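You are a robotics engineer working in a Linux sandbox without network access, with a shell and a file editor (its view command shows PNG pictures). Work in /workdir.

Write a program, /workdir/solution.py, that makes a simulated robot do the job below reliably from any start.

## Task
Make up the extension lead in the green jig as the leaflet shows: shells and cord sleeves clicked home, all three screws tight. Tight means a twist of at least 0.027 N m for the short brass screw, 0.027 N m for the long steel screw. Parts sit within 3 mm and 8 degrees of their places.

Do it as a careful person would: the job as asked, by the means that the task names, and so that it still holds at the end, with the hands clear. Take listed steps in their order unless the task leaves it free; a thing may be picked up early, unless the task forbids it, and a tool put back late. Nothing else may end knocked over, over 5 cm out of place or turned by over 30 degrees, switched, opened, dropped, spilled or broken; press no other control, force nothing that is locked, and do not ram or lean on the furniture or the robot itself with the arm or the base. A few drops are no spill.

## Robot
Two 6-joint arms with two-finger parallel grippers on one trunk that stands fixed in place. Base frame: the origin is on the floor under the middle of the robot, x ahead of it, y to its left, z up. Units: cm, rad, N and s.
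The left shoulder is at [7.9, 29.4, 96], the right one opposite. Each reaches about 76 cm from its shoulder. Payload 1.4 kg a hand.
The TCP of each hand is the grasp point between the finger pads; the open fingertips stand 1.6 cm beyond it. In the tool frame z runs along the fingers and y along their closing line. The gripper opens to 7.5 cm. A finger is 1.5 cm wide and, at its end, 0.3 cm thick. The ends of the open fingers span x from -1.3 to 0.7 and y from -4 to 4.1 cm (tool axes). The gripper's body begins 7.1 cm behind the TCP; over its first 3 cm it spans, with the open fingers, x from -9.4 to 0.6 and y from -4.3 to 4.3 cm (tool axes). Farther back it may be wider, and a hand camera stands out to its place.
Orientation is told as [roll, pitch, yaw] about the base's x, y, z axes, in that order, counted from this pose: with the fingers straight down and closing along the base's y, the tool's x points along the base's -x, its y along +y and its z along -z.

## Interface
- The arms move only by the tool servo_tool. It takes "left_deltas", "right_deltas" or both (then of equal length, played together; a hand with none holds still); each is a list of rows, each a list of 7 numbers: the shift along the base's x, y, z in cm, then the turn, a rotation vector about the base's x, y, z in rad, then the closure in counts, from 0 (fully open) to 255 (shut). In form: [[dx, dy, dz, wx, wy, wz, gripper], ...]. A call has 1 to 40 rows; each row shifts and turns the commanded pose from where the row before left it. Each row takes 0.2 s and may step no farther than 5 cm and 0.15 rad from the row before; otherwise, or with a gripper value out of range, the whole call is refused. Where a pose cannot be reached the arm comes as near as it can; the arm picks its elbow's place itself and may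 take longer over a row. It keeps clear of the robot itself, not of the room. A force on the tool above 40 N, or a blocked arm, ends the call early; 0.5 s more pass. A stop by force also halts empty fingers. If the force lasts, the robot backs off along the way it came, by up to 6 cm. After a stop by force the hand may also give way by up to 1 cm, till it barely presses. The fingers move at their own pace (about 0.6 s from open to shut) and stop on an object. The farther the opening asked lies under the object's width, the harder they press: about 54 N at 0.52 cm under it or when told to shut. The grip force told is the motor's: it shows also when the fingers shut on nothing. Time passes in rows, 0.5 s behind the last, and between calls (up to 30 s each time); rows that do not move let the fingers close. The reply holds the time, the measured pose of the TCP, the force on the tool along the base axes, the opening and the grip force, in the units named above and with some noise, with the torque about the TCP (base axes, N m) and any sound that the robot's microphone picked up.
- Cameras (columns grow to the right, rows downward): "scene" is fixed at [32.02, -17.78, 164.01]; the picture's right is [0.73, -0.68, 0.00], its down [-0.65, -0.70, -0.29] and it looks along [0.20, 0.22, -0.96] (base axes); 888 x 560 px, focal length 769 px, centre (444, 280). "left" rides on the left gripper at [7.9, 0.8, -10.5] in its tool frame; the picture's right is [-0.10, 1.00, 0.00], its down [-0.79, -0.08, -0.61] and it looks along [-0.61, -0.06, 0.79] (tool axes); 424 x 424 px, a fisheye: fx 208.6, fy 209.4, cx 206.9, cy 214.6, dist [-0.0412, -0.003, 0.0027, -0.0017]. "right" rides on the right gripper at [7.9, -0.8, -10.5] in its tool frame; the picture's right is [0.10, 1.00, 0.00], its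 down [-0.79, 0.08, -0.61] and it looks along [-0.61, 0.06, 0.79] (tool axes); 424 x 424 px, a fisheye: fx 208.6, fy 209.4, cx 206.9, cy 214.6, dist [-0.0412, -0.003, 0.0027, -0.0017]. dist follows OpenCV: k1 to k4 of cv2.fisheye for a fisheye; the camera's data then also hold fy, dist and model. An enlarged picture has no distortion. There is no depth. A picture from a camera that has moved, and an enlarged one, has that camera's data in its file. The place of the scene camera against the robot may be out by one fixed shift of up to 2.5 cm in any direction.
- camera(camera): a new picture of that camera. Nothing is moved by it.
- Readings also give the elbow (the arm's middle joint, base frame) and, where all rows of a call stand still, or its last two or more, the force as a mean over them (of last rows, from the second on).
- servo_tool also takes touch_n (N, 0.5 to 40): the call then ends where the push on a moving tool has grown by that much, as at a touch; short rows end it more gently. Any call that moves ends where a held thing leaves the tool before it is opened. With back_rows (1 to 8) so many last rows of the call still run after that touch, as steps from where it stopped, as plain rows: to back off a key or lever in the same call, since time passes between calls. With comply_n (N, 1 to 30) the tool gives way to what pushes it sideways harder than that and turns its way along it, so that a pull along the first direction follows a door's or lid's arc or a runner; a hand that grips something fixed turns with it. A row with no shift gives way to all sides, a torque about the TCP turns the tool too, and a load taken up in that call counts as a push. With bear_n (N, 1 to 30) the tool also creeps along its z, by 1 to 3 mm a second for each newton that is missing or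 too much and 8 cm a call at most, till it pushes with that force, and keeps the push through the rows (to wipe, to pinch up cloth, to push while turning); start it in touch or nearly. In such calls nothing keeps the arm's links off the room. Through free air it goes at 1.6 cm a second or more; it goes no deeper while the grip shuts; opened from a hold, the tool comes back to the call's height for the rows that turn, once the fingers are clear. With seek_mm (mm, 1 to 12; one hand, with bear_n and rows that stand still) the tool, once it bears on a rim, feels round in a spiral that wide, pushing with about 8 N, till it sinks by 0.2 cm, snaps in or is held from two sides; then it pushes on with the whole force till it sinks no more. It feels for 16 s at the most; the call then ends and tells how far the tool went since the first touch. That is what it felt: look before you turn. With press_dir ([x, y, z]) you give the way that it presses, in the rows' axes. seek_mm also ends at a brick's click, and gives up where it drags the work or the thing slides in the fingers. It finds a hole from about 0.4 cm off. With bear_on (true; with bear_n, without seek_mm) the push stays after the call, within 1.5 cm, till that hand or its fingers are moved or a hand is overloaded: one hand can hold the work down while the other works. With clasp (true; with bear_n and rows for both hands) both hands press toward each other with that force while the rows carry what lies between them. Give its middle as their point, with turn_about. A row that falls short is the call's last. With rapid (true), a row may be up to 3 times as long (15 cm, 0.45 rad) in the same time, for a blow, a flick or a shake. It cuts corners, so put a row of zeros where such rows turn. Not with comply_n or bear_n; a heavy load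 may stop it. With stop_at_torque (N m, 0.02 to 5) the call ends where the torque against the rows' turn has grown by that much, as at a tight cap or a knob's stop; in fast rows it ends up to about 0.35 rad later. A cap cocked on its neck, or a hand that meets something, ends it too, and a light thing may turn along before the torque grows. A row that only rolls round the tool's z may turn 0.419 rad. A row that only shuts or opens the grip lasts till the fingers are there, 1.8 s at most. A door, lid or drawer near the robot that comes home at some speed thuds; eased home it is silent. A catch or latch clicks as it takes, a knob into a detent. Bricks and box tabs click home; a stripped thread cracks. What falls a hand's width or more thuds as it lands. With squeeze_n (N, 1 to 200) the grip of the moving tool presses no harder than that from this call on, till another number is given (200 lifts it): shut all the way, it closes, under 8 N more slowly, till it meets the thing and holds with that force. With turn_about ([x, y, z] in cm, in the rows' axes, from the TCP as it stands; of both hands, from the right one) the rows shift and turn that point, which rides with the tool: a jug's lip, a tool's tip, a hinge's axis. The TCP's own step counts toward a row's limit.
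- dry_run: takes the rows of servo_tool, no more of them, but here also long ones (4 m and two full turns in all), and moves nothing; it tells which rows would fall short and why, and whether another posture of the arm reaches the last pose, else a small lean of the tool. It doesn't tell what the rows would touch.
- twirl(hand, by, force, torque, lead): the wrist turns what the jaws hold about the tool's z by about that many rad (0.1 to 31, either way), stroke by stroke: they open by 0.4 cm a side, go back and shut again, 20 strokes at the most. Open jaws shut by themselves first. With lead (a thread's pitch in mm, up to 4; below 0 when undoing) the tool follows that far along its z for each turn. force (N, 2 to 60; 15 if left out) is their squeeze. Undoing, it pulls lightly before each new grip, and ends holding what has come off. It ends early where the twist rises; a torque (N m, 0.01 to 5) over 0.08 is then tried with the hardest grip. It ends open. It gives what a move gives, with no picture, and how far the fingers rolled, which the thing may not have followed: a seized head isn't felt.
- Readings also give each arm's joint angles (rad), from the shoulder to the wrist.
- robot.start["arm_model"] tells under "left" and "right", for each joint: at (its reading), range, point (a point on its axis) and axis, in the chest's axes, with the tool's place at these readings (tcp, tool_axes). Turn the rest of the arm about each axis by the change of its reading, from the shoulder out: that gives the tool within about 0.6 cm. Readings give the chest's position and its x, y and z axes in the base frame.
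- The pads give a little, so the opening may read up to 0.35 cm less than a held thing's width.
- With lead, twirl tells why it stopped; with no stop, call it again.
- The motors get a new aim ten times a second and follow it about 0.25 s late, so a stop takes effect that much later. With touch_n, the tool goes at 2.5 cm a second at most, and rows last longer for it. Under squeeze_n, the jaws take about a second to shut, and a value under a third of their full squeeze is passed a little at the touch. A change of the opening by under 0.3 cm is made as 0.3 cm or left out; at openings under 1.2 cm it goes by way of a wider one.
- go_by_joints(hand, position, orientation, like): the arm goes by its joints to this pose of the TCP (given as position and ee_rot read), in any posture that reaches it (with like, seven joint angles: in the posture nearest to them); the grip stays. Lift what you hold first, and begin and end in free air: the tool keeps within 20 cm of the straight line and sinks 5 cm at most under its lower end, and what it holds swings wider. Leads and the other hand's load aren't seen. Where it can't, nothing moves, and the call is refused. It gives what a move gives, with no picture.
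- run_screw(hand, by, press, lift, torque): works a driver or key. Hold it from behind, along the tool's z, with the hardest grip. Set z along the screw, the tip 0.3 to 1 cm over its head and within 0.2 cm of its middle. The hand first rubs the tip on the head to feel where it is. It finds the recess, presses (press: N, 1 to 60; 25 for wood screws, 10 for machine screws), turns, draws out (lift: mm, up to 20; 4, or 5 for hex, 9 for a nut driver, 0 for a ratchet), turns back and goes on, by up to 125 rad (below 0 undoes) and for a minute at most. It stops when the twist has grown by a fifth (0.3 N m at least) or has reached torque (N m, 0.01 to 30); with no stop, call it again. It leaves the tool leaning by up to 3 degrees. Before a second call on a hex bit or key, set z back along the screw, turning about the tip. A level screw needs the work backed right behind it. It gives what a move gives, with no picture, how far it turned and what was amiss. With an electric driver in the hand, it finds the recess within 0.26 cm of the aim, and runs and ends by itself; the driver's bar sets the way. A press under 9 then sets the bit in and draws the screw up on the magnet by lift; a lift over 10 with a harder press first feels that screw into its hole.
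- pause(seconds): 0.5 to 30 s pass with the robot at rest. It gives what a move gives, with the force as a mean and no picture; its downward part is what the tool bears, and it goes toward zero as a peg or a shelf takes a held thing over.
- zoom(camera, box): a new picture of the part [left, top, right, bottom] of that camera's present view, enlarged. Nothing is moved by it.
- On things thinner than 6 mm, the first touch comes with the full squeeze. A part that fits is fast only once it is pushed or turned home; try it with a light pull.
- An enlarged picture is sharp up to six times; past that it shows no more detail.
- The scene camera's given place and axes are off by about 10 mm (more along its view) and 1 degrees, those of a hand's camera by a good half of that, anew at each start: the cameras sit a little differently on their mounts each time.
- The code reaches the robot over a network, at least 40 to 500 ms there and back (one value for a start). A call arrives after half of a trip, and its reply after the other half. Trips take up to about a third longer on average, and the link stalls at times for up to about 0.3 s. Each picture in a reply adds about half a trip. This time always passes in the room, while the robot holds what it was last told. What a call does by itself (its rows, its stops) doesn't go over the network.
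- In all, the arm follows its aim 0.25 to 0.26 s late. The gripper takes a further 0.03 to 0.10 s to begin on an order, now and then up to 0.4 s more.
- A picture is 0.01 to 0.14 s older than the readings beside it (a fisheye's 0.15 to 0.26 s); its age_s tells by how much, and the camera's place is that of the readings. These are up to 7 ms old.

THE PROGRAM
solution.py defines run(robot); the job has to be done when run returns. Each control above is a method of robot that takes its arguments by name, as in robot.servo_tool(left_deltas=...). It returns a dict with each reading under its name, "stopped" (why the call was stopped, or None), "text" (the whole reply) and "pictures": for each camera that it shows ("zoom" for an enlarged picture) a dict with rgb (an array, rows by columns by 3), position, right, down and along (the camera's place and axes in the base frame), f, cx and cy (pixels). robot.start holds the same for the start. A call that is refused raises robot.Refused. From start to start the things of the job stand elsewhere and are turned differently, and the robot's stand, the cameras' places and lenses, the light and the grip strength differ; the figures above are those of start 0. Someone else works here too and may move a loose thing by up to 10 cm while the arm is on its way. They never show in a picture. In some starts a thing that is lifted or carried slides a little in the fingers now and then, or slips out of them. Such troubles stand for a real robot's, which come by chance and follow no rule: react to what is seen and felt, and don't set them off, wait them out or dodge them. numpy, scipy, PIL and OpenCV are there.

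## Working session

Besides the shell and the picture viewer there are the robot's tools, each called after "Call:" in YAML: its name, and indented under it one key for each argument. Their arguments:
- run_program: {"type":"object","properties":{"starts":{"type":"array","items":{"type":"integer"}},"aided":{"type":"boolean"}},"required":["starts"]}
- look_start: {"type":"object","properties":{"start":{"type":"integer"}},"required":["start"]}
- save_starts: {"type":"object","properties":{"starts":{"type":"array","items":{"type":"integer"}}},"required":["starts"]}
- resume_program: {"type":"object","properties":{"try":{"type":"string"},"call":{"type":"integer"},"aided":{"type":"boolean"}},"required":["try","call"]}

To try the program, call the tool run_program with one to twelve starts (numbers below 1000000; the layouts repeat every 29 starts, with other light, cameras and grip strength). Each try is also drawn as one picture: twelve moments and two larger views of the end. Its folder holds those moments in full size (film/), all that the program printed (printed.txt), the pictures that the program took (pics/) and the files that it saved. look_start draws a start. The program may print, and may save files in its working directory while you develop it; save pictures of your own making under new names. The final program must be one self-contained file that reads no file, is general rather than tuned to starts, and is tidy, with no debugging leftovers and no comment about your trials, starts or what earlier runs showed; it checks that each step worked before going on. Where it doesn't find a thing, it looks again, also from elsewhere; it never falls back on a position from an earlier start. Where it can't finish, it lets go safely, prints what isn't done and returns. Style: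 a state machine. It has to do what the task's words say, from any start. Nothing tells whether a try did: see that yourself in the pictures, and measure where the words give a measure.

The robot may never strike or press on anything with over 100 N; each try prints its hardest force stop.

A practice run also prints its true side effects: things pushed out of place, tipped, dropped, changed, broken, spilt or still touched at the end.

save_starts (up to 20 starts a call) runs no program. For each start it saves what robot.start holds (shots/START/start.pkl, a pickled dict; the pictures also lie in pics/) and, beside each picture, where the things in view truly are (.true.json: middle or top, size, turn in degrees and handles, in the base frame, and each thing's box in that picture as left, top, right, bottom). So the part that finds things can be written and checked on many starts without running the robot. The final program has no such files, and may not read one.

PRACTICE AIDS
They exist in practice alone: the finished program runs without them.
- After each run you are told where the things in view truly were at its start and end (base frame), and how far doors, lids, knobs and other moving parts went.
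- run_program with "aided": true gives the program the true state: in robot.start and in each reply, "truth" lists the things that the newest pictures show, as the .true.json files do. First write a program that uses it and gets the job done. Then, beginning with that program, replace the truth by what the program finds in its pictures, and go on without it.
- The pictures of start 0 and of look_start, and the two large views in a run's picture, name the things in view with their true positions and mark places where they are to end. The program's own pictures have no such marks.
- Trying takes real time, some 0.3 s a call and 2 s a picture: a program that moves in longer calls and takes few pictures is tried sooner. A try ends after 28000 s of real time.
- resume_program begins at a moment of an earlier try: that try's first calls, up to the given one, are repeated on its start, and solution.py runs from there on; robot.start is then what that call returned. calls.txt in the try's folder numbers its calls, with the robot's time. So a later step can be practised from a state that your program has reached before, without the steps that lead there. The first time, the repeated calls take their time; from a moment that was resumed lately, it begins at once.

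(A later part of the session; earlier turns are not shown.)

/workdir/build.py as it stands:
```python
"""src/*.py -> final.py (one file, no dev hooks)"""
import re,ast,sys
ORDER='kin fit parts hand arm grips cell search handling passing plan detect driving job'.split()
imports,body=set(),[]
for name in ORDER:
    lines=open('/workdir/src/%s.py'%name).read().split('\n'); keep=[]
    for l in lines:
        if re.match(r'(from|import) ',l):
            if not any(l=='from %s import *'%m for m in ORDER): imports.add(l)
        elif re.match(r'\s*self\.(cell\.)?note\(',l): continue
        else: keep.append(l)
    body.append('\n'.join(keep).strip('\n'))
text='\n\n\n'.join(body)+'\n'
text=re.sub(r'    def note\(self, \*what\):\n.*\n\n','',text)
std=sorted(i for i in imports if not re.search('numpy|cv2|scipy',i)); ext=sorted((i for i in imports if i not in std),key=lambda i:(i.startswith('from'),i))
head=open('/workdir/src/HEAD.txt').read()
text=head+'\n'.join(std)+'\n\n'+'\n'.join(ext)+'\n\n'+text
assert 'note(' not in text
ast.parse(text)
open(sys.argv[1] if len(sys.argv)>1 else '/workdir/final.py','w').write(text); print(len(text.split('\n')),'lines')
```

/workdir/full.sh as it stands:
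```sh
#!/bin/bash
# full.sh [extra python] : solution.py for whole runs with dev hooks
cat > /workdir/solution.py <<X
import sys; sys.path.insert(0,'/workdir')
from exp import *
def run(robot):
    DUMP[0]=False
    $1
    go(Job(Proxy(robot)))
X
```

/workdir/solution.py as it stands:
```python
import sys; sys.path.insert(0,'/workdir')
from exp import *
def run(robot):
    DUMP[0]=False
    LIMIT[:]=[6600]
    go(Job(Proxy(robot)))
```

Call:
run_program:
  starts: [30,31,32,33,34,35,36,37,38,39,40,41]
  aided: true

```text
start 30: the program ran to its end; ended at 1927 s after 977 calls; force stops 0; side effects: none; picture: runs/071_start30/film.png
truly, at the start (base frame, cm): brass prong middle [49.4, 12.2, 73.3], turned 104.0 degrees; brass contact rail middle [48.8, 18.5, 74.3], turned -90.0 degrees; brass prong middle [45.7, 12.9, 73.3], turned -6.0 degrees; brass contact rail middle [54.1, 24.3, 73.5], turned 20.0 degrees; white lower shell middle [60.8, 9.5, 74.0], turned -90.0 degrees; cream lower shell middle [61.0, 18.5, 74.0], turned -90.0 degrees; white upper shell middle [54.6, 9.5, 74.0], turned -90.0 degrees; cream upper shell middle [57.1, 34.3, 73.1], turned 90.0 degrees; white cord sleeve middle [57.0, -16.1, 74.0], turned -90.0 degrees; black cord sleeve middle [51.2, -16.6, 74.0], turned -90.0 degrees; yellow flat screwdriver middle [60.1, 26.8, 79.7], turned -90.0 degrees; green jig middle [53.8, -2.0, 74.4], turned -90.0 degrees; orange tester screwdriver middle [68.0, 30.1, 72.6], turned -12.0 degrees; lead work board middle [53.8, -5.0, 74.6], turned -90.0 degrees; white plug middle [72.2, 27.9, 74.0], turned 161.0 degrees; white plug middle [72.8, 24.1, 73.3], turned -151.0 degrees
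truly, at the end (base frame, cm): brass prong middle [57.6, -2.1, 75.1], turned -89.0 degrees; brass contact rail middle [51.9, -1.6, 75.3], turned -90.0 degrees; brass prong middle [55.7, -2.2, 75.1], turned -89.0 degrees; brass contact rail middle [50.0, -1.6, 75.3], turned -91.0 degrees; white lower shell middle [56.7, -4.3, 74.9], turned -90.0 degrees; cream lower shell middle [50.9, -2.1, 75.0], turned -90.0 degrees; white upper shell middle [54.4, 9.4, 74.0], turned -91.0 degrees; cream upper shell middle [57.1, 34.3, 73.1], turned 90.0 degrees; white cord sleeve middle [56.6, -16.2, 74.0], turned -91.0 degrees; black cord sleeve middle [51.0, -6.9, 75.6], turned -85.0 degrees; short grey cord middle [53.6, -25.5, 73.4]; extension cord middle [48.2, 58.2, 67.3]; black lamp plug middle [73.5, -35.9, 72.7], turned -150.0 degrees; yellow flat screwdriver middle [60.1, 26.6, 79.7], turned -91.0 degrees; outlet switch middle [81.9, -30.2, 75.9], turned to -12.0 degrees (shut -12.0, open 12.0); three-way socket block middle [68.7, 42.3, 73.0], turned -171.0 degrees
truly, parts that move: outlet switch turns from -12 (shut) to 12 (open) degrees: -12 at the start, -12 to -12 on the way, -12 at the end; pliers handle turns from 0 (shut) to 36 (open) degrees: 0 at the start, 0 to 0 on the way, 0 at the end

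start 31: the program ran to its end; ended at 1137 s after 483 calls; force stops 0; side effects: none; picture: runs/071_start31/film.png
truly, at the start (base frame, cm): brass prong middle [36.1, 15.5, 72.2], turned 44.0 degrees; brass contact rail middle [44.7, 16.8, 73.5], turned 109.0 degrees; brass prong middle [36.5, 11.7, 72.3], turned 6.0 degrees; brass contact rail middle [40.3, 18.5, 74.3], turned -90.0 degrees; white lower shell middle [55.8, 9.5, 74.0], turned -90.0 degrees; cream lower shell middle [56.0, 18.5, 74.0], turned -90.0 degrees; white upper shell middle [49.6, 9.5, 74.0], turned -90.0 degrees; cream upper shell middle [49.3, 18.5, 73.6], turned -90.0 degrees; white cord sleeve middle [52.0, -16.1, 74.0], turned -90.0 degrees; black cord sleeve middle [46.2, -16.6, 74.0], turned -90.0 degrees; long steel screw middle [39.2, 29.2, 73.2], turned 80.0 degrees; long steel screw middle [49.7, 31.8, 72.2], turned 99.0 degrees; green jig middle [48.8, -2.0, 74.4], turned -90.0 degrees; lead work board middle [48.8, -5.0, 74.6], turned -90.0 degrees; extension cord middle [43.2, 58.2, 67.3]; short grey cord middle [48.8, -29.6, 73.3]
truly, at the end (base frame, cm): brass prong middle [35.5, 16.8, 72.2], turned 68.0 degrees; brass contact rail middle [44.8, 16.8, 73.5], turned 109.0 degrees; brass prong middle [53.3, -1.2, 74.6], turned -153.0 degrees; brass contact rail middle [40.4, 18.5, 74.3], turned -90.0 degrees; white lower shell middle [52.2, -4.2, 74.9], turned -92.0 degrees; cream lower shell middle [46.4, -2.0, 75.0], turned -90.0 degrees; white upper shell middle [49.7, 9.5, 74.0], turned -90.0 degrees; cream upper shell middle [49.4, 18.5, 73.6], turned -90.0 degrees; white cord sleeve middle [52.1, -16.1, 74.0], turned -90.0 degrees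; black cord sleeve middle [46.3, -16.6, 74.0], turned -90.0 degrees; long steel screw middle [39.4, 29.2, 73.2], turned 9.0 degrees; long steel screw middle [49.7, 31.8, 72.2], turned 99.0 degrees; yellow flat screwdriver middle [55.2, 26.8, 79.7], turned -90.0 degrees; short grey cord middle [48.8, -29.6, 73.3]; orange tester screwdriver middle [63.0, 30.1, 72.6], turned -12.0 degrees; lead work board middle [48.9, -5.0, 74.6], turned -90.0 degrees
Not done (the fingers cannot get at the prong): prong not fitted, prong not fitted, rail not fitted, rail not fitted, black sleeve not fitted, white sleeve not fitted, cream upper shell not fitted, white upper shell not fitted, steel screw not fitted, steel screw not fitted, brass screw not fitted.

start 32: the program ran to its end; ended at 385 s after 161 calls; force stops 0; side effects: none; picture: runs/071_start32/film.png
truly, at the start (base frame, cm): brass prong middle [37.3, -1.7, 73.3], turned 66.0 degrees; brass contact rail middle [34.1, 21.4, 72.5], turned 55.0 degrees; brass prong middle [32.1, 1.3, 72.2], turned 105.0 degrees; brass contact rail middle [45.5, 12.0, 73.5], turned -78.0 degrees; white lower shell middle [50.8, -5.5, 74.0], turned -90.0 degrees; cream lower shell middle [51.0, 3.5, 74.0], turned -90.0 degrees; white upper shell middle [44.6, -5.5, 74.0], turned -90.0 degrees; cream upper shell middle [44.3, 3.5, 73.6], turned -90.0 degrees; white cord sleeve middle [47.0, -31.1, 74.0], turned -90.0 degrees; black cord sleeve middle [41.2, -31.6, 74.0], turned -90.0 degrees; long steel screw middle [40.4, 1.7, 73.2], turned -164.0 degrees; long steel screw middle [45.3, 20.7, 72.2], turned 121.0 degrees; green jig middle [43.8, -17.0, 74.4], turned -90.0 degrees; lead work board middle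 [43.8, -20.0, 74.6], turned -90.0 degrees; yellow flat screwdriver middle [50.1, 11.8, 79.7], turned -90.0 degrees; short grey cord middle [43.8, -44.6, 73.3]
truly, at the end (base frame, cm): brass contact rail middle [34.1, 21.4, 72.5], turned 55.0 degrees; brass contact rail middle [45.5, 12.0, 73.5], turned -78.0 degrees; white lower shell middle [50.8, -5.5, 74.0], turned -90.0 degrees; cream lower shell middle [51.0, 3.5, 74.0], turned -90.0 degrees; white upper shell middle [44.6, -5.5, 74.0], turned -90.0 degrees; cream upper shell middle [44.3, 3.5, 73.6], turned -90.0 degrees; white cord sleeve middle [47.0, -31.1, 74.0], turned -90.0 degrees; black cord sleeve middle [41.2, -31.6, 74.0], turned -90.0 degrees; long steel screw middle [45.3, 20.7, 72.2], turned 121.0 degrees; green jig middle [43.8, -17.0, 74.4], turned -90.0 degrees; lead work board middle [43.8, -20.0, 74.6], turned -90.0 degrees; short grey cord middle [43.8, -44.6, 73.3]; extension lead leaflet middle [67.5, -20.8, 84.4], turned -90.0 degrees; yellow flat screwdriver middle [50.1, 11.8, 79.7], turned -90.0 degrees; black lamp plug middle [63.5, -50.9, 72.7], turned -150.0 degrees; white plug middle [64.7, 5.0, 73.7], turned 85.0 degrees
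truly, parts that move: pliers handle turns from 0 (shut) to 36 (open) degrees: 0 at the start, 0 to 0 on the way, 0 at the end

start 33: the program ran to its end; ended at 1064 s after 436 calls; force stops 0; side effects: none; picture: runs/071_start33/film.png
truly, at the start (base frame, cm): brass prong middle [31.4, 4.7, 72.2], turned -56.0 degrees; brass contact rail middle [36.9, 6.6, 73.5], turned -91.0 degrees; brass prong middle [31.4, -9.3, 72.3], turned -33.0 degrees; brass contact rail middle [37.6, 17.2, 72.2], turned 166.0 degrees; white lower shell middle [50.8, -5.5, 74.0], turned -90.0 degrees; cream lower shell middle [51.0, 3.5, 74.0], turned -90.0 degrees; white upper shell middle [44.6, -5.5, 74.0], turned -90.0 degrees; cream upper shell middle [43.5, 2.9, 73.6], turned -52.0 degrees; white cord sleeve middle [47.0, -31.1, 74.0], turned -90.0 degrees; black cord sleeve middle [41.2, -31.6, 74.0], turned -90.0 degrees; long steel screw middle [34.4, 10.7, 73.2], turned -153.0 degrees; yellow flat screwdriver middle [50.1, 11.8, 79.7], turned -90.0 degrees; green jig middle [43.8, -17.0, 74.4], turned -90.0 degrees; orange tester screwdriver middle [58.0, 15.1, 72.6], turned -12.0 degrees; lead work board middle [43.8, -20.0, 74.6], turned -90.0 degrees; white plug middle [62.2, 12.9, 74.0], turned 161.0 degrees
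truly, at the end (base frame, cm): brass prong middle [31.5, 4.3, 72.2], turned -14.0 degrees; brass contact rail middle [36.9, 6.6, 73.5], turned -91.0 degrees; brass prong middle [46.1, -17.0, 75.1], turned -90.0 degrees; brass contact rail middle [37.6, 17.2, 72.2], turned 166.0 degrees; white lower shell middle [47.0, -19.2, 74.9], turned -91.0 degrees; cream lower shell middle [41.2, -17.0, 75.0], turned -89.0 degrees; white upper shell middle [44.6, -5.5, 74.0], turned -90.0 degrees; cream upper shell middle [43.5, 2.9, 73.6], turned -52.0 degrees; white cord sleeve middle [47.0, -31.1, 74.0], turned -90.0 degrees; black cord sleeve middle [41.2, -31.6, 74.0], turned -90.0 degrees; long steel screw middle [34.4, 10.7, 73.2], turned 136.0 degrees; green jig middle [43.8, -17.0, 74.4], turned -90.0 degrees; lead work board middle [43.8, -20.0, 74.6], turned -90.0 degrees; yellow flat screwdriver middle [50.1, 11.8, 79.7], turned -90.0 degrees; short grey cord middle [43.8, -44.6, 73.3]; extension cord middle [38.2, 43.2, 67.3]
Not done (the fingers cannot get at the prong): prong not fitted, rail not fitted, rail not fitted, black sleeve not fitted, white sleeve not fitted, cream upper shell not fitted, white upper shell not fitted, steel screw not fitted, steel screw not fitted, brass screw not fitted.

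start 34: the program ran to its end; ended at 1293 s after 652 calls; force stops 0; side effects: none; picture: runs/071_start34/film.png
truly, at the start (base frame, cm): brass prong middle [46.1, -2.4, 73.3], turned -117.0 degrees; brass contact rail middle [48.5, 17.8, 73.1], turned 52.0 degrees; brass prong middle [41.4, 0.1, 72.3], turned -32.0 degrees; brass contact rail middle [42.0, 12.6, 72.2], turned 85.0 degrees; white lower shell middle [60.8, -5.5, 74.0], turned -90.0 degrees; cream lower shell middle [61.0, 3.5, 74.0], turned -90.0 degrees; white upper shell middle [54.6, -5.5, 74.0], turned -90.0 degrees; cream upper shell middle [54.3, 3.5, 73.6], turned -90.0 degrees; white cord sleeve middle [57.0, -31.1, 74.0], turned -90.0 degrees; black cord sleeve middle [51.2, -31.6, 74.0], turned -90.0 degrees; long steel screw middle [50.0, 0.5, 73.2], turned -172.0 degrees; green jig middle [53.8, -17.0, 74.4], turned -90.0 degrees; lead work board middle [53.8, -20.0, 74.6], turned -90.0 degrees; yellow flat screwdriver middle [60.1, 11.8, 79.7], turned -90.0 degrees; short grey cord middle [53.8, -44.6, 73.3]; pliers handle middle [59.7, 54.4, 81.0], turned to 0.0 degrees (shut 0.0, open 36.0)
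truly, at the end (base frame, cm): brass prong middle [46.1, -2.4, 73.3], turned -117.0 degrees; brass contact rail middle [48.5, 17.8, 73.1], turned 52.0 degrees; brass prong middle [41.4, 0.1, 72.3], turned -32.0 degrees; brass contact rail middle [42.0, 12.6, 72.2], turned 85.0 degrees; white lower shell middle [57.0, -19.2, 74.9], turned -90.0 degrees; cream lower shell middle [51.2, -17.0, 75.0], turned -90.0 degrees; white upper shell middle [54.6, -5.5, 74.0], turned -90.0 degrees; cream upper shell middle [54.3, 3.5, 73.6], turned -90.0 degrees; white cord sleeve middle [57.0, -31.1, 74.0], turned -90.0 degrees; black cord sleeve middle [51.2, -31.6, 74.0], turned -90.0 degrees; long steel screw middle [50.0, 0.4, 73.2], turned -161.0 degrees; short grey cord middle [53.8, -44.6, 73.3]; plug cover middle [68.3, 37.0, 73.1], turned 48.0 degrees; lead plug middle [68.3, 37.0, 72.4], turned 48.0 degrees; three-way socket block middle [68.7, 27.3, 73.0], turned -171.0 degrees; white plug middle [76.3, 27.0, 76.6], turned 109.0 degrees
truly, parts that move: pliers handle turns from 0 (shut) to 36 (open) degrees: 0 at the start, 0 to 0 on the way, 0 at the end

start 35: the program ran to its end; ended at 2725 s after 1338 calls; force stops 0; side effects: none; picture: runs/071_start35/film.png
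truly, at the start (base frame, cm): brass prong middle [49.0, 11.7, 73.3], turned -158.0 degrees; brass contact rail middle [49.5, 27.2, 74.4], turned -123.0 degrees; brass contact rail middle [55.7, 35.7, 72.5], turned 84.0 degrees; white lower shell middle [60.8, 9.5, 74.0], turned -90.0 degrees; cream lower shell middle [61.0, 18.5, 74.0], turned -90.0 degrees; white upper shell middle [54.6, 9.5, 74.0], turned -90.0 degrees; cream upper shell middle [54.3, 18.5, 73.6], turned -90.0 degrees; white cord sleeve middle [57.0, -16.1, 74.0], turned -90.0 degrees; black cord sleeve middle [51.2, -16.6, 74.0], turned -90.0 degrees; long steel screw middle [56.9, 25.0, 73.2], turned -166.0 degrees; long steel screw middle [54.6, 32.3, 72.2], turned -177.0 degrees; yellow flat screwdriver middle [60.1, 26.8, 79.7], turned -90.0 degrees; green jig middle [53.8, -2.0, 74.4], turned -90.0 degrees; lead work board middle [53.8, -5.0, 74.6], turned -90.0 degrees; short grey cord middle [53.8, -29.6, 73.3]; orange tester screwdriver middle [68.0, 30.1, 72.6], turned -12.0 degrees
truly, at the end (base frame, cm): brass prong middle [58.0, -2.0, 75.0], turned -90.0 degrees; brass contact rail middle [50.4, -1.6, 75.2], turned 90.0 degrees; brass prong middle [54.7, -0.8, 74.6], turned -62.0 degrees; white lower shell middle [57.1, -4.2, 74.8], turned -90.0 degrees; cream lower shell middle [51.3, -2.0, 74.9], turned -90.0 degrees; white upper shell middle [57.1, -4.2, 75.5], turned -90.0 degrees; cream upper shell middle [51.3, -2.0, 75.9], turned -90.0 degrees; white cord sleeve middle [57.1, -5.6, 75.2], turned -89.0 degrees; black cord sleeve middle [51.3, -6.8, 75.3], turned -84.0 degrees; long steel screw middle [47.3, -6.3, 73.2], turned -2.0 degrees; yellow flat screwdriver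 middle [60.1, 26.8, 79.7], turned -88.0 degrees; short grey cord middle [53.9, -19.8, 73.6]; lead work board middle [53.8, -5.0, 74.6], turned -90.0 degrees; green jig middle [53.9, -2.0, 74.4], turned -90.0 degrees; orange tester screwdriver middle [68.0, 30.1, 72.6], turned -12.0 degrees; extension cord middle [48.2, 58.2, 67.3]
Not done (the fingers cannot get at the steel screw): steel screw not fitted, brass screw not fitted, steel screw not tight.

start 36: the program ran to its end; ended at 2210 s after 1083 calls; force stops 0; side effects: none; picture: runs/071_start36/film.png
truly, at the start (base frame, cm): brass prong middle [45.1, 3.6, 73.8], turned 152.0 degrees; brass contact rail middle [46.4, 11.0, 73.5], turned 75.0 degrees; brass prong middle [45.1, -1.6, 73.3], turned -96.0 degrees; brass contact rail middle [43.8, 31.0, 72.5], turned 36.0 degrees; white lower shell middle [60.8, 4.5, 74.0], turned -90.0 degrees; cream lower shell middle [61.0, 13.5, 74.0], turned -90.0 degrees; white upper shell middle [54.6, 4.5, 74.0], turned -90.0 degrees; cream upper shell middle [54.3, 13.5, 73.6], turned -90.0 degrees; white cord sleeve middle [57.0, -21.1, 74.0], turned -90.0 degrees; black cord sleeve middle [51.2, -21.6, 74.0], turned -90.0 degrees; short brass screw middle [59.0, 32.1, 72.2], turned -176.0 degrees; long steel screw middle [43.9, 25.7, 72.2], turned 144.0 degrees; long steel screw middle [55.2, 29.7, 72.2], turned -60.0 degrees; green jig middle [53.8, -7.0, 74.4], turned -90.0 degrees; lead work board middle [53.8, -10.0, 74.6], turned -90.0 degrees; yellow flat screwdriver middle [60.1, 21.8, 79.7], turned -90.0 degrees
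truly, at the end (base frame, cm): brass contact rail middle [52.2, -6.6, 75.2], turned 90.0 degrees; brass contact rail middle [50.3, -6.5, 75.2], turned -90.0 degrees; white lower shell middle [57.0, -9.2, 74.8], turned -90.0 degrees; cream lower shell middle [51.2, -7.0, 74.9], turned -90.0 degrees; white upper shell middle [57.0, -9.2, 75.5], turned -90.0 degrees; cream upper shell middle [51.2, -7.0, 75.9], turned -90.0 degrees; white cord sleeve middle [57.0, -10.6, 75.2], turned -90.0 degrees; black cord sleeve middle [51.2, -11.8, 75.3], turned -87.0 degrees; short brass screw middle [59.0, 32.1, 72.2], turned -176.0 degrees; long steel screw middle [43.9, 25.7, 72.2], turned 144.0 degrees; yellow flat screwdriver middle [60.1, 21.8, 79.7], turned -90.0 degrees; short grey cord middle [53.7, -24.8, 73.6]; lead work board middle [53.8, -10.0, 74.6], turned -90.0 degrees; green jig middle [53.8, -7.0, 74.4], turned -90.0 degrees; extension cord middle [48.2, 53.2, 67.3]; orange tester screwdriver middle [68.0, 25.1, 72.6], turned -12.0 degrees
Not done (the fingers cannot get at the steel screw): steel screw not fitted, brass screw not fitted, steel screw not tight.

start 37: the program ran to its end; ended at 1207 s after 617 calls; force stops 0; side effects: none; picture: runs/071_start37/film.png
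truly, at the start (base frame, cm): brass prong middle [37.3, -1.1, 73.3], turned 70.0 degrees; brass contact rail middle [42.0, 11.7, 73.5], turned -115.0 degrees; brass prong middle [32.7, -4.7, 72.9], turned 174.0 degrees; brass contact rail middle [35.3, 8.5, 74.3], turned -90.0 degrees; white lower shell middle [50.8, -0.5, 74.0], turned -90.0 degrees; cream lower shell middle [51.0, 8.5, 74.0], turned -90.0 degrees; white upper shell middle [44.6, -0.5, 74.0], turned -90.0 degrees; cream upper shell middle [36.6, 35.2, 72.6], turned -64.0 degrees; white cord sleeve middle [47.0, -26.1, 74.0], turned -90.0 degrees; black cord sleeve middle [41.2, -26.6, 74.0], turned -90.0 degrees; long steel screw middle [38.5, 9.8, 73.2], turned -76.0 degrees; yellow flat screwdriver middle [50.1, 16.8, 79.7], turned -90.0 degrees; green jig middle [43.8, -12.0, 74.4], turned -90.0 degrees; lead work board middle [43.8, -15.0, 74.6], turned -90.0 degrees; orange tester screwdriver middle [58.0, 20.1, 72.6], turned -12.0 degrees; white plug middle [62.8, 14.1, 73.3], turned -151.0 degrees
truly, at the end (base frame, cm): brass prong middle [47.9, -12.0, 75.1], turned -89.0 degrees; brass contact rail middle [42.0, -11.6, 75.3], turned -90.0 degrees; brass prong middle [46.0, -12.0, 75.1], turned -90.0 degrees; brass contact rail middle [40.1, -11.5, 75.3], turned -90.0 degrees; white lower shell middle [47.0, -14.2, 74.9], turned -89.0 degrees; cream lower shell middle [41.2, -12.0, 75.0], turned -90.0 degrees; white upper shell middle [44.6, -0.5, 74.0], turned -90.0 degrees; cream upper shell middle [36.6, 35.2, 72.6], turned -64.0 degrees; white cord sleeve middle [47.0, -26.1, 74.0], turned -90.0 degrees; black cord sleeve middle [41.2, -26.6, 74.0], turned -90.0 degrees;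 yellow flat screwdriver middle [50.1, 16.8, 79.7], turned -90.0 degrees; orange tester screwdriver middle [58.0, 20.1, 72.6], turned -12.0 degrees; white plug middle [62.8, 14.1, 73.3], turned -151.0 degrees; white plug middle [64.7, 10.0, 73.7], turned 85.0 degrees; steel colander middle [67.5, 15.6, 76.3], turned -117.0 degrees; short grey cord middle [43.8, -39.6, 73.3]
truly, parts that move: right box flap turns from 0 (shut) to 212 (open) degrees: 212 at the start, 212 to 212 on the way, 212 at the end; pliers handle turns from 0 (shut) to 36 (open) degrees: 0 at the start, 0 to 0 on the way, 0 at the end

start 38: the program ran to its end; ended at 855 s after 407 calls; force stops 0; side effects: none; picture: runs/071_start38/film.png
truly, at the start (base frame, cm): brass prong middle [41.7, 2.9, 72.3], turned 133.0 degrees; brass contact rail middle [53.1, 25.3, 73.5], turned -128.0 degrees; brass prong middle [62.9, 5.9, 73.3], turned 174.0 degrees; brass contact rail middle [45.3, 18.5, 74.3], turned -90.0 degrees; white lower shell middle [60.8, 9.5, 74.0], turned -90.0 degrees; cream lower shell middle [61.0, 18.5, 74.0], turned -90.0 degrees; white upper shell middle [54.6, 9.5, 74.0], turned -90.0 degrees; cream upper shell middle [49.7, 31.8, 73.2], turned 166.0 degrees; white cord sleeve middle [57.0, -16.1, 74.0], turned -90.0 degrees; black cord sleeve middle [51.2, -16.6, 74.0], turned -90.0 degrees; long steel screw middle [43.3, 19.5, 73.2], turned 106.0 degrees; long steel screw middle [50.6, 19.0, 73.2], turned -112.0 degrees; green jig middle [53.8, -2.0, 74.4], turned -90.0 degrees; lead work board middle [53.8, -5.0, 74.6], turned -90.0 degrees; yellow flat screwdriver middle [60.1, 26.8, 79.7], turned -90.0 degrees; short grey cord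 middle [53.8, -29.6, 73.3]
truly, at the end (base frame, cm): brass prong middle [55.9, -2.1, 75.1], turned -85.0 degrees; brass contact rail middle [53.1, 25.3, 73.5], turned -128.0 degrees; brass prong middle [62.9, 5.9, 73.3], turned 174.0 degrees; brass contact rail middle [45.3, 18.5, 74.3], turned -90.0 degrees; white lower shell middle [57.0, -4.2, 74.9], turned -88.0 degrees; cream lower shell middle [51.2, -2.0, 75.0], turned -90.0 degrees; white upper shell middle [54.6, 9.5, 74.0], turned -90.0 degrees; cream upper shell middle [49.7, 31.8, 73.2], turned 166.0 degrees; white cord sleeve middle [57.0, -16.1, 74.0], turned -90.0 degrees; black cord sleeve middle [51.2, -16.6, 74.0], turned -90.0 degrees; long steel screw middle [43.3, 19.5, 73.2], turned 66.0 degrees; long steel screw middle [50.7, 19.0, 73.2], turned -41.0 degrees; short grey cord middle [53.8, -29.6, 73.3]; yellow flat screwdriver middle [60.1, 26.8, 79.7], turned -90.0 degrees; lead work board middle [53.8, -5.0, 74.6], turned -90.0 degrees; green jig middle [53.8, -2.0, 74.4], turned -90.0 degrees
Not done (the fingers cannot get at the prong): prong not fitted, rail not fitted, rail not fitted, black sleeve not fitted, white sleeve not fitted, cream upper shell not fitted, white upper shell not fitted, steel screw not fitted, steel screw not fitted, brass screw not fitted.

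start 39: the program ran to its end; ended at 4448 s after 2204 calls; force stops 0; side effects: none; picture: runs/071_start39/film.png
truly, at the start (base frame, cm): brass prong middle [39.0, 4.7, 73.3], turned -122.0 degrees; brass contact rail middle [44.3, 35.7, 72.5], turned -88.0 degrees; brass prong middle [36.9, 25.2, 72.3], turned -70.0 degrees; brass contact rail middle [44.4, 26.5, 74.4], turned -170.0 degrees; white lower shell middle [55.8, 9.5, 74.0], turned -90.0 degrees; cream lower shell middle [56.0, 18.5, 74.0], turned -90.0 degrees; white upper shell middle [49.6, 9.5, 74.0], turned -90.0 degrees; cream upper shell middle [49.3, 18.5, 73.6], turned -90.0 degrees; white cord sleeve middle [52.0, -16.1, 74.0], turned -90.0 degrees; black cord sleeve middle [46.2, -16.6, 74.0], turned -90.0 degrees; short brass screw middle [52.3, 32.2, 72.2], turned 75.0 degrees; long steel screw middle [50.9, 43.0, 72.2], turned -26.0 degrees; long steel screw middle [45.5, 23.0, 73.2], turned -77.0 degrees; yellow flat screwdriver middle [55.1, 26.8, 79.7], turned -90.0 degrees; green jig middle [48.8, -2.0, 74.4], turned -90.0 degrees; lead work board middle [48.8, -5.0, 74.6], turned -90.0 degrees
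truly, at the end (base frame, cm): brass contact rail middle [45.4, -1.4, 75.2], turned -90.0 degrees; brass contact rail middle [47.3, -1.4, 75.2], turned 90.0 degrees; white lower shell middle [52.1, -4.2, 74.8], turned -90.0 degrees; cream lower shell middle [46.3, -1.9, 74.9], turned -90.0 degrees; white upper shell middle [52.1, -4.2, 75.5], turned -90.0 degrees; cream upper shell middle [46.3, -1.9, 75.9], turned -90.0 degrees; white cord sleeve middle [52.1, -5.5, 75.2], turned -90.0 degrees; black cord sleeve middle [46.3, -6.8, 75.3], turned -85.0 degrees; yellow flat screwdriver middle [55.5, 26.8, 79.7], turned -92.0 degrees; short grey cord middle [48.8, -19.8, 73.6]; orange tester screwdriver middle [63.0, 30.1, 72.6], turned -12.0 degrees; lead work board middle [48.8, -5.0, 74.6], turned -90.0 degrees; green jig middle [48.9, -1.9, 74.4], turned -90.0 degrees; three-way socket block middle [63.6, 42.4, 73.0], turned -171.0 degrees; white plug middle [67.2, 27.9, 74.0], turned 161.0 degrees; white plug middle [67.8, 24.1, 73.3], turned -151.0 degrees
The extension lead is made up.

start 40: the program ran to its end; ended at 2223 s after 983 calls; force stops 0; side effects: none; picture: runs/071_start40/film.png
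truly, at the start (base frame, cm): brass prong middle [55.7, -1.1, 73.3], turned 134.0 degrees; brass contact rail middle [56.7, 8.6, 73.5], turned -96.0 degrees; brass prong middle [42.4, 16.3, 72.3], turned -48.0 degrees; brass contact rail middle [47.0, 0.8, 73.5], turned 138.0 degrees; white lower shell middle [60.8, -5.5, 74.0], turned -90.0 degrees; cream lower shell middle [61.0, 3.5, 74.0], turned -90.0 degrees; white upper shell middle [54.6, -5.5, 74.0], turned -90.0 degrees; cream upper shell middle [52.9, 23.3, 72.6], turned -151.0 degrees; white cord sleeve middle [57.0, -31.1, 74.0], turned -90.0 degrees; black cord sleeve middle [51.2, -31.6, 74.0], turned -90.0 degrees; short brass screw middle [44.1, 20.3, 72.2], turned 129.0 degrees; long steel screw middle [49.9, 16.2, 72.2], turned 75.0 degrees; long steel screw middle [46.4, 13.6, 73.2], turned -49.0 degrees; green jig middle [53.8, -17.0, 74.4], turned -90.0 degrees; lead work board middle [53.8, -20.0, 74.6], turned -90.0 degrees; extension cord middle [48.2, 43.2, 67.3]
truly, at the end (base frame, cm): brass prong middle [56.1, -17.0, 75.1], turned -90.0 degrees; brass contact rail middle [56.7, 8.6, 73.5], turned -96.0 degrees; brass prong middle [55.1, -11.2, 74.6], turned -70.0 degrees; brass contact rail middle [47.1, 0.8, 73.5], turned 138.0 degrees; white lower shell middle [57.0, -19.2, 74.9], turned -90.0 degrees; cream lower shell middle [51.2, -17.0, 75.0], turned -90.0 degrees; white upper shell middle [54.6, -5.5, 74.0], turned -90.0 degrees; cream upper shell middle [52.9, 23.3, 72.6], turned -151.0 degrees; white cord sleeve middle [57.0, -31.1, 74.0], turned -90.0 degrees; black cord sleeve middle [51.2, -31.6, 74.0], turned -90.0 degrees; short brass screw middle [44.1, 20.3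, 72.2], turned 129.0 degrees; long steel screw middle [49.9, 16.2, 72.2], turned 75.0 degrees; long steel screw middle [46.4, 13.6, 73.2], turned -120.0 degrees; green jig middle [53.8, -17.0, 74.4], turned -90.0 degrees; lead work board middle [53.8, -20.0, 74.6], turned -90.0 degrees; short grey cord middle [53.8, -44.6, 73.3]
Not done (the fingers cannot get at the prong): prong not fitted, rail not fitted, rail not fitted, black sleeve not fitted, white sleeve not fitted, cream upper shell not fitted, white upper shell not fitted, steel screw not fitted, steel screw not fitted, brass screw not fitted.

start 41: the program ran to its end; ended at 1137 s after 534 calls; force stops 0; side effects: none; picture: runs/071_start41/film.png
truly, at the start (base frame, cm): brass prong middle [42.6, -3.2, 72.3], turned 98.0 degrees; brass contact rail middle [46.0, 14.5, 73.5], turned -176.0 degrees; brass prong middle [46.3, -0.5, 73.8], turned 112.0 degrees; brass contact rail middle [47.1, 26.1, 72.5], turned 115.0 degrees; white lower shell middle [60.8, -0.5, 74.0], turned -90.0 degrees; cream lower shell middle [61.0, 8.5, 74.0], turned -90.0 degrees; white upper shell middle [54.6, -0.5, 74.0], turned -90.0 degrees; cream upper shell middle [54.3, 8.5, 73.6], turned -90.0 degrees; white cord sleeve middle [57.0, -26.1, 74.0], turned -90.0 degrees; black cord sleeve middle [51.2, -26.6, 74.0], turned -90.0 degrees; green jig middle [53.8, -12.0, 74.4], turned -90.0 degrees; pliers handle middle [59.7, 59.4, 81.0], turned to 0.0 degrees (shut 0.0, open 36.0); lead work board middle [53.8, -15.0, 74.6], turned -90.0 degrees; steel pliers middle [60.2, 58.2, 80.9], turned -90.0 degrees; extension cord middle [48.2, 48.2, 67.3]; black screwdriver middle [61.6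, 67.0, 81.4], turned 95.0 degrees
truly, at the end (base frame, cm): brass prong middle [42.8, -0.6, 72.2], turned 102.0 degrees; brass contact rail middle [46.0, 14.5, 73.5], turned -176.0 degrees; brass contact rail middle [47.1, 26.1, 72.5], turned 115.0 degrees; white lower shell middle [57.0, -14.2, 74.9], turned -90.0 degrees; cream lower shell middle [51.2, -12.0, 75.0], turned -90.0 degrees; white upper shell middle [54.6, -0.5, 74.0], turned -90.0 degrees; cream upper shell middle [54.3, 8.5, 73.6], turned -90.0 degrees; white cord sleeve middle [57.0, -26.1, 74.0], turned -90.0 degrees; black cord sleeve middle [51.2, -26.6, 74.0], turned -90.0 degrees; short grey cord middle [53.8, -39.6, 73.3]; yellow flat screwdriver middle [60.1, 16.8, 79.7], turned -90.0 degrees; lead work board middle [53.8, -15.0, 74.6], turned -90.0 degrees; green jig middle [53.8, -12.0, 74.4], turned -90.0 degrees; extension cord middle [48.2, 48.2, 67.3]; three-way socket block middle [68.7, 32.3, 73.0], turned -171.0 degrees; steel pliers middle [60.2, 58.2, 80.9], turned -90.0 degrees
truly, parts that move: pliers handle turns from 0 (shut) to 36 (open) degrees: 0 at the start, 0 to 0 on the way, 0 at the end
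Not done (the fingers cannot get at the prong): prong not fitted, prong not fitted, rail not fitted, rail not fitted, black sleeve not fitted, white sleeve not fitted, cream upper shell not fitted, white upper shell not fitted, steel screw not fitted, steel screw not fitted, brass screw not fitted.
```

```bash
cd /workdir; cat > sum.sh <<'E'
#!/bin/bash
# sum.sh first last : one block per run
for n in $(seq -w $1 $2); do d=$(ls -d /workdir/runs/$(printf %03d $((10#$n)))_* 2>/dev/null); [ -z "$d" ] && continue
echo "## $(basename $d): $(grep '==' $d/log.txt | tail -1 | cut -c1-80) | $(tail -1 $d/printed.txt | cut -c1-${W:-100})"
grep -E 'trouble|CRASH|thud|crack|Error' $d/log.txt | sed -E 's/ [0-9]+s\]/]/; s/ trouble the//; s/ is not where it was/ lost/' | cut -c1-70 | head -${N:-8} | tr '\n' ';'; echo; done
E
chmod +x sum.sh; ./sum.sh 71 82
```

```text
## : /workdir/runs/071_start41/log.txt:[533 1130s] == FINISH prong real 1784 cpu 344 | 
/workdir/runs/071_start41/log.txt:[362] prong lost;/workdir/runs/071_start41/log.txt:[521] fingers cannot get at the pron;/workdir/runs/071_start41/log.txt:[533] fingers cannot get at the pron;basename: extra operand ‘/workdir/runs/071_start32’
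Try 'basename --help' for more information.
grep: /workdir/runs/071_start30: Is a directory
grep: /workdir/runs/071_start31: Is a directory
grep: /workdir/runs/071_start32: Is a directory
grep: /workdir/runs/071_start33: Is a directory
grep: /workdir/runs/071_start34: Is a directory
grep: /workdir/runs/071_start35: Is a directory
grep: /workdir/runs/071_start36: Is a directory
grep: /workdir/runs/071_start37: Is a directory
grep: /workdir/runs/071_start38: Is a directory
grep: /workdir/runs/071_start39: Is a directory
grep: /workdir/runs/071_start40: Is a directory
tail: option used in invalid context -- 1
grep: /workdir/runs/071_start30: Is a directory
grep: /workdir/runs/071_start31: Is a directory
grep: /workdir/runs/071_start32: Is a directory
grep: /workdir/runs/071_start33: Is a directory
grep: /workdir/runs/071_start34: Is a directory
grep: /workdir/runs/071_start35: Is a directory
grep: /workdir/runs/071_start36: Is a directory
grep: /workdir/runs/071_start37: Is a directory
grep: /workdir/runs/071_start38: Is a directory
grep: /workdir/runs/071_start39: Is a directory
grep: /workdir/runs/071_start40: Is a directory
```

```bash
cd /workdir
cat > sum.sh <<'E'
#!/bin/bash
# sum.sh run : one block per start
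for d in /workdir/runs/$1_*; do
echo "## $(basename $d): $(grep '==' $d/log.txt | tail -1 | cut -c1-80) | $(tail -1 $d/printed.txt | cut -c1-${W:-70})"
grep -E 'trouble|CRASH|thud|crack|Error' $d/log.txt | sed -E 's/ [0-9]+s\]/]/; s/ trouble the//; s/ is not where it was/ lost/' | cut -c1-70 | head -${N:-10} | tr '\n' ';'; echo; done
E
./sum.sh 071
```

```text
## 071_start30: [720 1432s] == FIND black sleeve real 1830 cpu 292 | 
[692] black sleeve does not click;[977] trouble no black sleeve is to be seen;
## 071_start31: [482 1128s] == FINISH prong real 1703 cpu 295 | Not done (the fingers cannot get at the prong): prong not fitted, pron
[367] prong does not sit in its place;[418] fingers cannot get at the prong;[470] fingers cannot get at the prong;[482] fingers cannot get at the prong;
## 071_start32: [108 248s] == SURVEY cream lower shell real 496 cpu 81 | 
[107] arms are in each other's way;[161] CRASH Traceback (most recent call last):;
## 071_start33: [435 1049s] == FINISH prong real 1612 cpu 293 | Not done (the fingers cannot get at the prong): prong not fitted, rail
[398] fingers cannot get at the prong;[410] fingers cannot get at the prong;[423] fingers cannot get at the prong;[435] fingers cannot get at the prong;
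## 071_start34: [476 982s] == FIND prong real 1466 cpu 237 | 
[21] left camera does not find the jig;[652] trouble no prong is to be seen;
## 071_start35: [1336 2707s] == FINISH steel screw real 2644 cpu 565 | Not done (the fingers cannot get at the steel screw): steel screw not 
[823] cream upper shell does not click;[1075] SOUND heard: thud;[1075] steel screw has slipped out;[1298] fingers cannot get at the steel screw;[1310] fingers cannot get at the steel screw;[1324] fingers cannot get at the steel screw;[1336] fingers cannot get at the steel screw;
## 071_start36: [1081 2198s] == FINISH steel screw real 2291 cpu 391 | Not done (the fingers cannot get at the steel screw): steel screw not 
[255] cream lower shell has slipped out;[1033] fingers cannot get at the steel screw;[1045] fingers cannot get at the steel screw;[1057] fingers cannot get at the steel screw;[1069] fingers cannot get at the steel screw;[1081] fingers cannot get at the steel screw;
## 071_start37: [525 1094s] == FIND rail real 1626 cpu 270 | 
[360] prong does not sit in its place;[507] rail does not sit in its place;[617] trouble no rail is to be seen;
## 071_start38: [406 848s] == FINISH prong real 1442 cpu 246 | Not done (the fingers cannot get at the prong): prong not fitted, rail
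[354] fingers cannot get at the prong;[368] fingers cannot get at the prong;[382] fingers cannot get at the prong;[394] fingers cannot get at the prong;[406] fingers cannot get at the prong;
## 071_start39: [2201 4430s] == FINISH  real 3609 cpu 648 | The extension lead is made up.
[376] prong does not sit in its place;
## 071_start40: [982 2200s] == FINISH prong real 2263 cpu 467 | Not done (the fingers cannot get at the prong): prong not fitted, rail
[36] arms are in each other's way;[456] prong does not sit in its place;[535] prong lost;[982] fingers cannot get at the prong;
## 071_start41: [533 1130s] == FINISH prong real 1784 cpu 344 | Not done (the fingers cannot get at the prong): prong not fitted, pron
[362] prong lost;[521] fingers cannot get at the prong;[533] fingers cannot get at the prong;
```

```bash
cd /workdir; for d in runs/071_*; do echo "## $d"; awk '/== (NEXT|PICK) prong/{p=1} /== NEXT rail/{p=0} p' $d/log.txt | grep -E 'PUT|\] put |\] seat|TRUE|shut|taken' | sed -E 's/array//g; s/ +/ /g; s/\[ /[/g; s/ [0-9]+s\]/]/; s/\), \(\[.*//; s/cost=[0-9.]+ //; s/ est.*//' | awk '/PUT/{print; p=1; next} /seat/{print "   "$0; next} /TRUE/&&p{print "   "$0; p=0; next} /put/{print "   "$0}' | cut -c1-140 | head -14; done
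```

```text
## runs/071_start30
[305] PUT left tilt=[-9. 0.] x=[-1. 0.] open=1.50 gT=[-0.55 0. 1.61] w=0.40 drop=0.00 [-4.5 -8.5 0.24 0. -9.17 0. ]
   [330] put (([0.006, -0.017, -0.151]
   [335] seat prong [0.076 -0.073 0.06 -0.016 -0.011 -0.01 ]
[351] PUT left tilt=[24. 0.] x=[0.9 0. ] open=1.50 gT=[-0.82 0. 1.65] w=0.40 drop=0.00 [-2.25 -0.95 0.55 0. 0. 0. ]
   [375] put (([-0.114, -0.067, 0.006]
   [379] seat prong [0.022 -0.027 -0.035 0.044 -0.08 0.012]
   [379] TRUE [-0. 2.2 2.1 0. 7. ]
[395] PUT left tilt=[-3. 0.] x=[-0.5 -0.9] open=1.60 gT=[1.19 0. 1.51] w=0.50 drop=0.00 [-8.5 -8.5 0.24 -9.6 -5.54 -119.7 ]
   [425] put (([-0.076, -0.041, -0.141]
   [429] seat prong [-0.027 0.028 0.008 0.006 -0.018 -0.023]
[454] PUT right tilt=[34. -0.] x=[-0.8 0. ] open=1.50 gT=[-0.33 0. 1.59] w=0.40 drop=0.20 [-2.25 0.95 0.55 0. 0. 0. ]
   [481] put (([0.023, 0.055, -0.106]
   [488] seat prong [-0.045 -0.046 0.137 0.053 -0.018 0.037]
   [488] TRUE [-0.1 4.1 2.1 2. 4. ]
## runs/071_start31
[334] PUT left tilt=[-24. -0.] x=[-0.9 0. ] open=1.50 gT=[-0.81 0. 1.69] w=0.40 drop=0.00 [-2.25 -0.95 0.55 0. 0. 0. ]
   [362] put (([-0.099, -0.032, -0.119]
   [367] seat prong [-0.193 0.121 -0.02 0.058 0.038 -0.086]
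   [367] TRUE [-0.2 2.3 2.4 1. 81. ]
## runs/071_start32
## runs/071_start33
[281] PUT right tilt=[12. 0.] x=[-1. -0.] open=1.50 gT=[-0.22 0. 1.67] w=0.40 drop=0.00 [-2.25 -0.95 0.55 0. 0. 0. ]
   [292] put (([-0.113, 0.082, -0.157]
   [296] seat prong [0.068 -0.009 -0.029 0.015 -0.069 0.011]
   [296] TRUE [-0. 2.3 2.1 0. 7. ]
## runs/071_start34
## runs/071_start35
[315] PUT right tilt=[24. -0.] x=[-0.9 0. ] open=1.50 gT=[-0.13 0. 1.65] w=0.40 drop=0.10 [-2.25 -0.95 0.55 0. 0. 0. ]
   [336] put (([0.05 , -0.196, -0.099]
   [340] seat prong [0.017 -0.088 -0.098 0.014 -0.058 0.074]
   [340] TRUE [-0.9 2.1 2.2 -7. 109. ]
[368] PUT left tilt=[-3. 0.] x=[-0.5 -0.9] open=1.50 gT=[-0.54 0. 1.69] w=0.40 drop=0.00 [-8.5 -8.5 0.24 -9.6 -5.54 -119.7 ]
   [391] put (([0.029, 0.049, -0.026]
   [395] seat prong [0.024 -0.041 -0.011 0.046 -0.007 -0.01 ]
[426] PUT right tilt=[34. -0.] x=[-0.8 -0. ] open=1.50 gT=[-0.33 0. 1.59] w=0.40 drop=0.20 [-2.25 0.95 0.55 0. 0. 0. ]
   [447] put (([-0.065, 0.135, -0.018]
   [451] seat prong [0.095 -0.039 -0.047 0.008 -0.084 0.005]
   [451] TRUE [0.1 4.1 2.1 1. 5. ]
## runs/071_start36
[386] PUT right tilt=[24. -0.] x=[-0.9 0. ] open=1.50 gT=[-0.13 0. 1.65] w=0.40 drop=0.10 [-2.25 -0.95 0.55 0. 0. 0. ]
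   [411] put (([-0.067, 0.122, -0.025]
   [415] seat prong [0.056 -0.059 -0.052 0.029 -0.093 0.025]
   [415] TRUE [-0. 2.2 2.1 1. 4. ]
[438] PUT left tilt=[-9. 0.] x=[-1. 0.] open=1.50 gT=[-0.55 0. 1.61] w=0.40 drop=0.00 [-1.5 -8.5 0.24 0. -9.17 0. ]
   [461] put (([-0.068, -0.028, -0.183]
   [465] seat prong [0.028 0.027 0.026 -0.021 -0.005 -0.008]
[495] PUT right tilt=[34. -0.] x=[-0.8 0. ] open=1.50 gT=[-0.33 0. 1.59] w=0.40 drop=0.20 [-2.25 0.95 0.55 0. 0. 0. ]
   [507] put (([-0.084, 0.111, -0.11 ]
   [511] seat prong [0.075 -0.039 -0.057 0.071 -0.099 0.033]
   [511] TRUE [-0. 4.1 2.1 1. 6. ]
## runs/071_start37
[291] PUT right tilt=[0. 0.] x=[1. -0.] open=1.50 gT=[-0.4 0. 1.61] w=0.40 drop=0.00 [-2.25 -0.95 0.55 0. 0. 0. ]
   [309] put (([-0.03 , 0.063, -0.05 ]
   [313] seat prong [0.011 -0.013 -0.032 -0.01 -0.074 -0. ]
   [313] TRUE [-0. 2.2 2.1 1. 4. ]
[335] PUT right tilt=[-0. -0.] x=[-1. -0.] open=1.50 gT=[-0.3 0. 1.61] w=0.40 drop=0.10 [-2.25 0.95 0.55 0. 0. 0. ]
   [356] put (([-0.058, 0.015, -0.095]
   [360] seat prong [-0.146 -0.075 0.236 -0.005 -0.02 0.011]
   [360] TRUE [-0. 4.1 2.1 1. 5. ]
[389] PUT right tilt=[12. -0.] x=[-1. -0.] open=1.50 gT=[-0.47 0. 1.67] w=0.40 drop=0.00 [-2.25 0.95 0.55 0. 0. 0. ]
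   [407] put (([-0.039, 0.001, -0.103]
   [411] seat prong [-0.082 -0.046 0.163 0.057 -0.023 0.003]
   [411] TRUE [-0. 4.1 2.1 0. 6. ]
## runs/071_start38
[323] PUT right tilt=[12. -0.] x=[-1. -0.] open=1.50 gT=[-0.22 0. 1.67] w=0.40 drop=0.10 [-2.25 -0.95 0.55 0. 0. 0. ]
   [349] put (([0.206, -0.53 , -0.095]
   [354] seat prong [0.075 -0.083 -0.042 0.034 -0.086 0.087]
   [354] TRUE [0.1 2.1 2.1 5. 6. ]
## runs/071_start39
[292] PUT left tilt=[24. -0.] x=[0.9 -0. ] open=1.50 gT=[-0.82 0. 1.65] w=0.40 drop=0.00 [-2.25 -0.95 0.55 0. 0. 0. ]
   [305] put (([0.03 , 0.055, -0.042]
   [310] seat prong [0.002 0.001 -0.015 -0.065 -0.076 -0.003]
   [310] TRUE [-0.1 2.3 2.1 -1. 7. ]
[334] PUT left tilt=[12. 0.] x=[1. -0.] open=1.50 gT=[-0.73 0. 1.67] w=0.40 drop=0.00 [-2.25 0.95 0.55 0. 0. 0. ]
   [371] put (([0.036, -0.009, -0.326]
   [376] seat prong [0.244 -0.009 0.194 0.172 -0.015 -0.041]
   [376] TRUE [0.4 4.1 2.1 -2. 24. ]
[413] PUT right tilt=[-34. 0.] x=[0.8 -0. ] open=1.50 gT=[-0.19 0. 1.64] w=0.40 drop=0.00 [-2.25 0.95 0.55 0. 0. 0. ]
   [438] put (([0.038, -0.048, -0.143]
   [443] seat prong [0.084 0.039 -0.141 0.07 0.069 -0.001]
   [443] TRUE [-0. 4.2 2.1 -1. 5. ]
## runs/071_start40
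[364] PUT left tilt=[-9. 0.] x=[-0. -1.] open=1.50 gT=[-0.3 0. 1.61] w=0.40 drop=0.00 [-14.5 -8. 0.24 7.2 -7.2 89.79]
   [391] put (([-0.056, -0.018, -0.135]
   [395] seat prong [0.101 0.01 0.003 -0.029 -0.011 0. ]
[423] PUT right tilt=[-0. -0.] x=[-1. -0.] open=1.50 gT=[-0.55 0. 1.61] w=0.40 drop=0.00 [-2.25 -0.95 0.55 0. 0. 0. ]
   [452] put (([0.003, 0.032, -0.324]
   [456] seat prong [0.174 -0.62 -0.058 -0.149 0.048 0.291]
   [456] TRUE [0.2 1.6 2.2 26. 36. ]
[505] PUT right tilt=[-34. 0.] x=[0.8 0. ] open=1.50 gT=[0.06 0. 1.64] w=0.40 drop=0.00 [-2.25 -0.95 0.55 0. 0. 0. ]
   [531] put (([0.003, -0.051, -0.09 ]
[580] PUT left tilt=[-25. 0.] x=[-0.5 -0.8] open=1.60 gT=[1.46 0. 1.46] w=0.50 drop=0.00 [-14.5 -7.5 0.24 -9.6 -5.54 -119.7 ]
   [599] put (([0.013, -0.007, -0.026]
   [604] seat prong [0.008 0.03 -0.022 0.028 -0.006 -0.011]
[623] PUT right tilt=[12. -0.] x=[-1. -0.] open=1.50 gT=[-0.22 0. 1.67] w=0.40 drop=0.10 [-2.25 -0.95 0.55 0. 0. 0. ]
   [650] put (([-0.009, 0.015, -0.08 ]
## runs/071_start41
```

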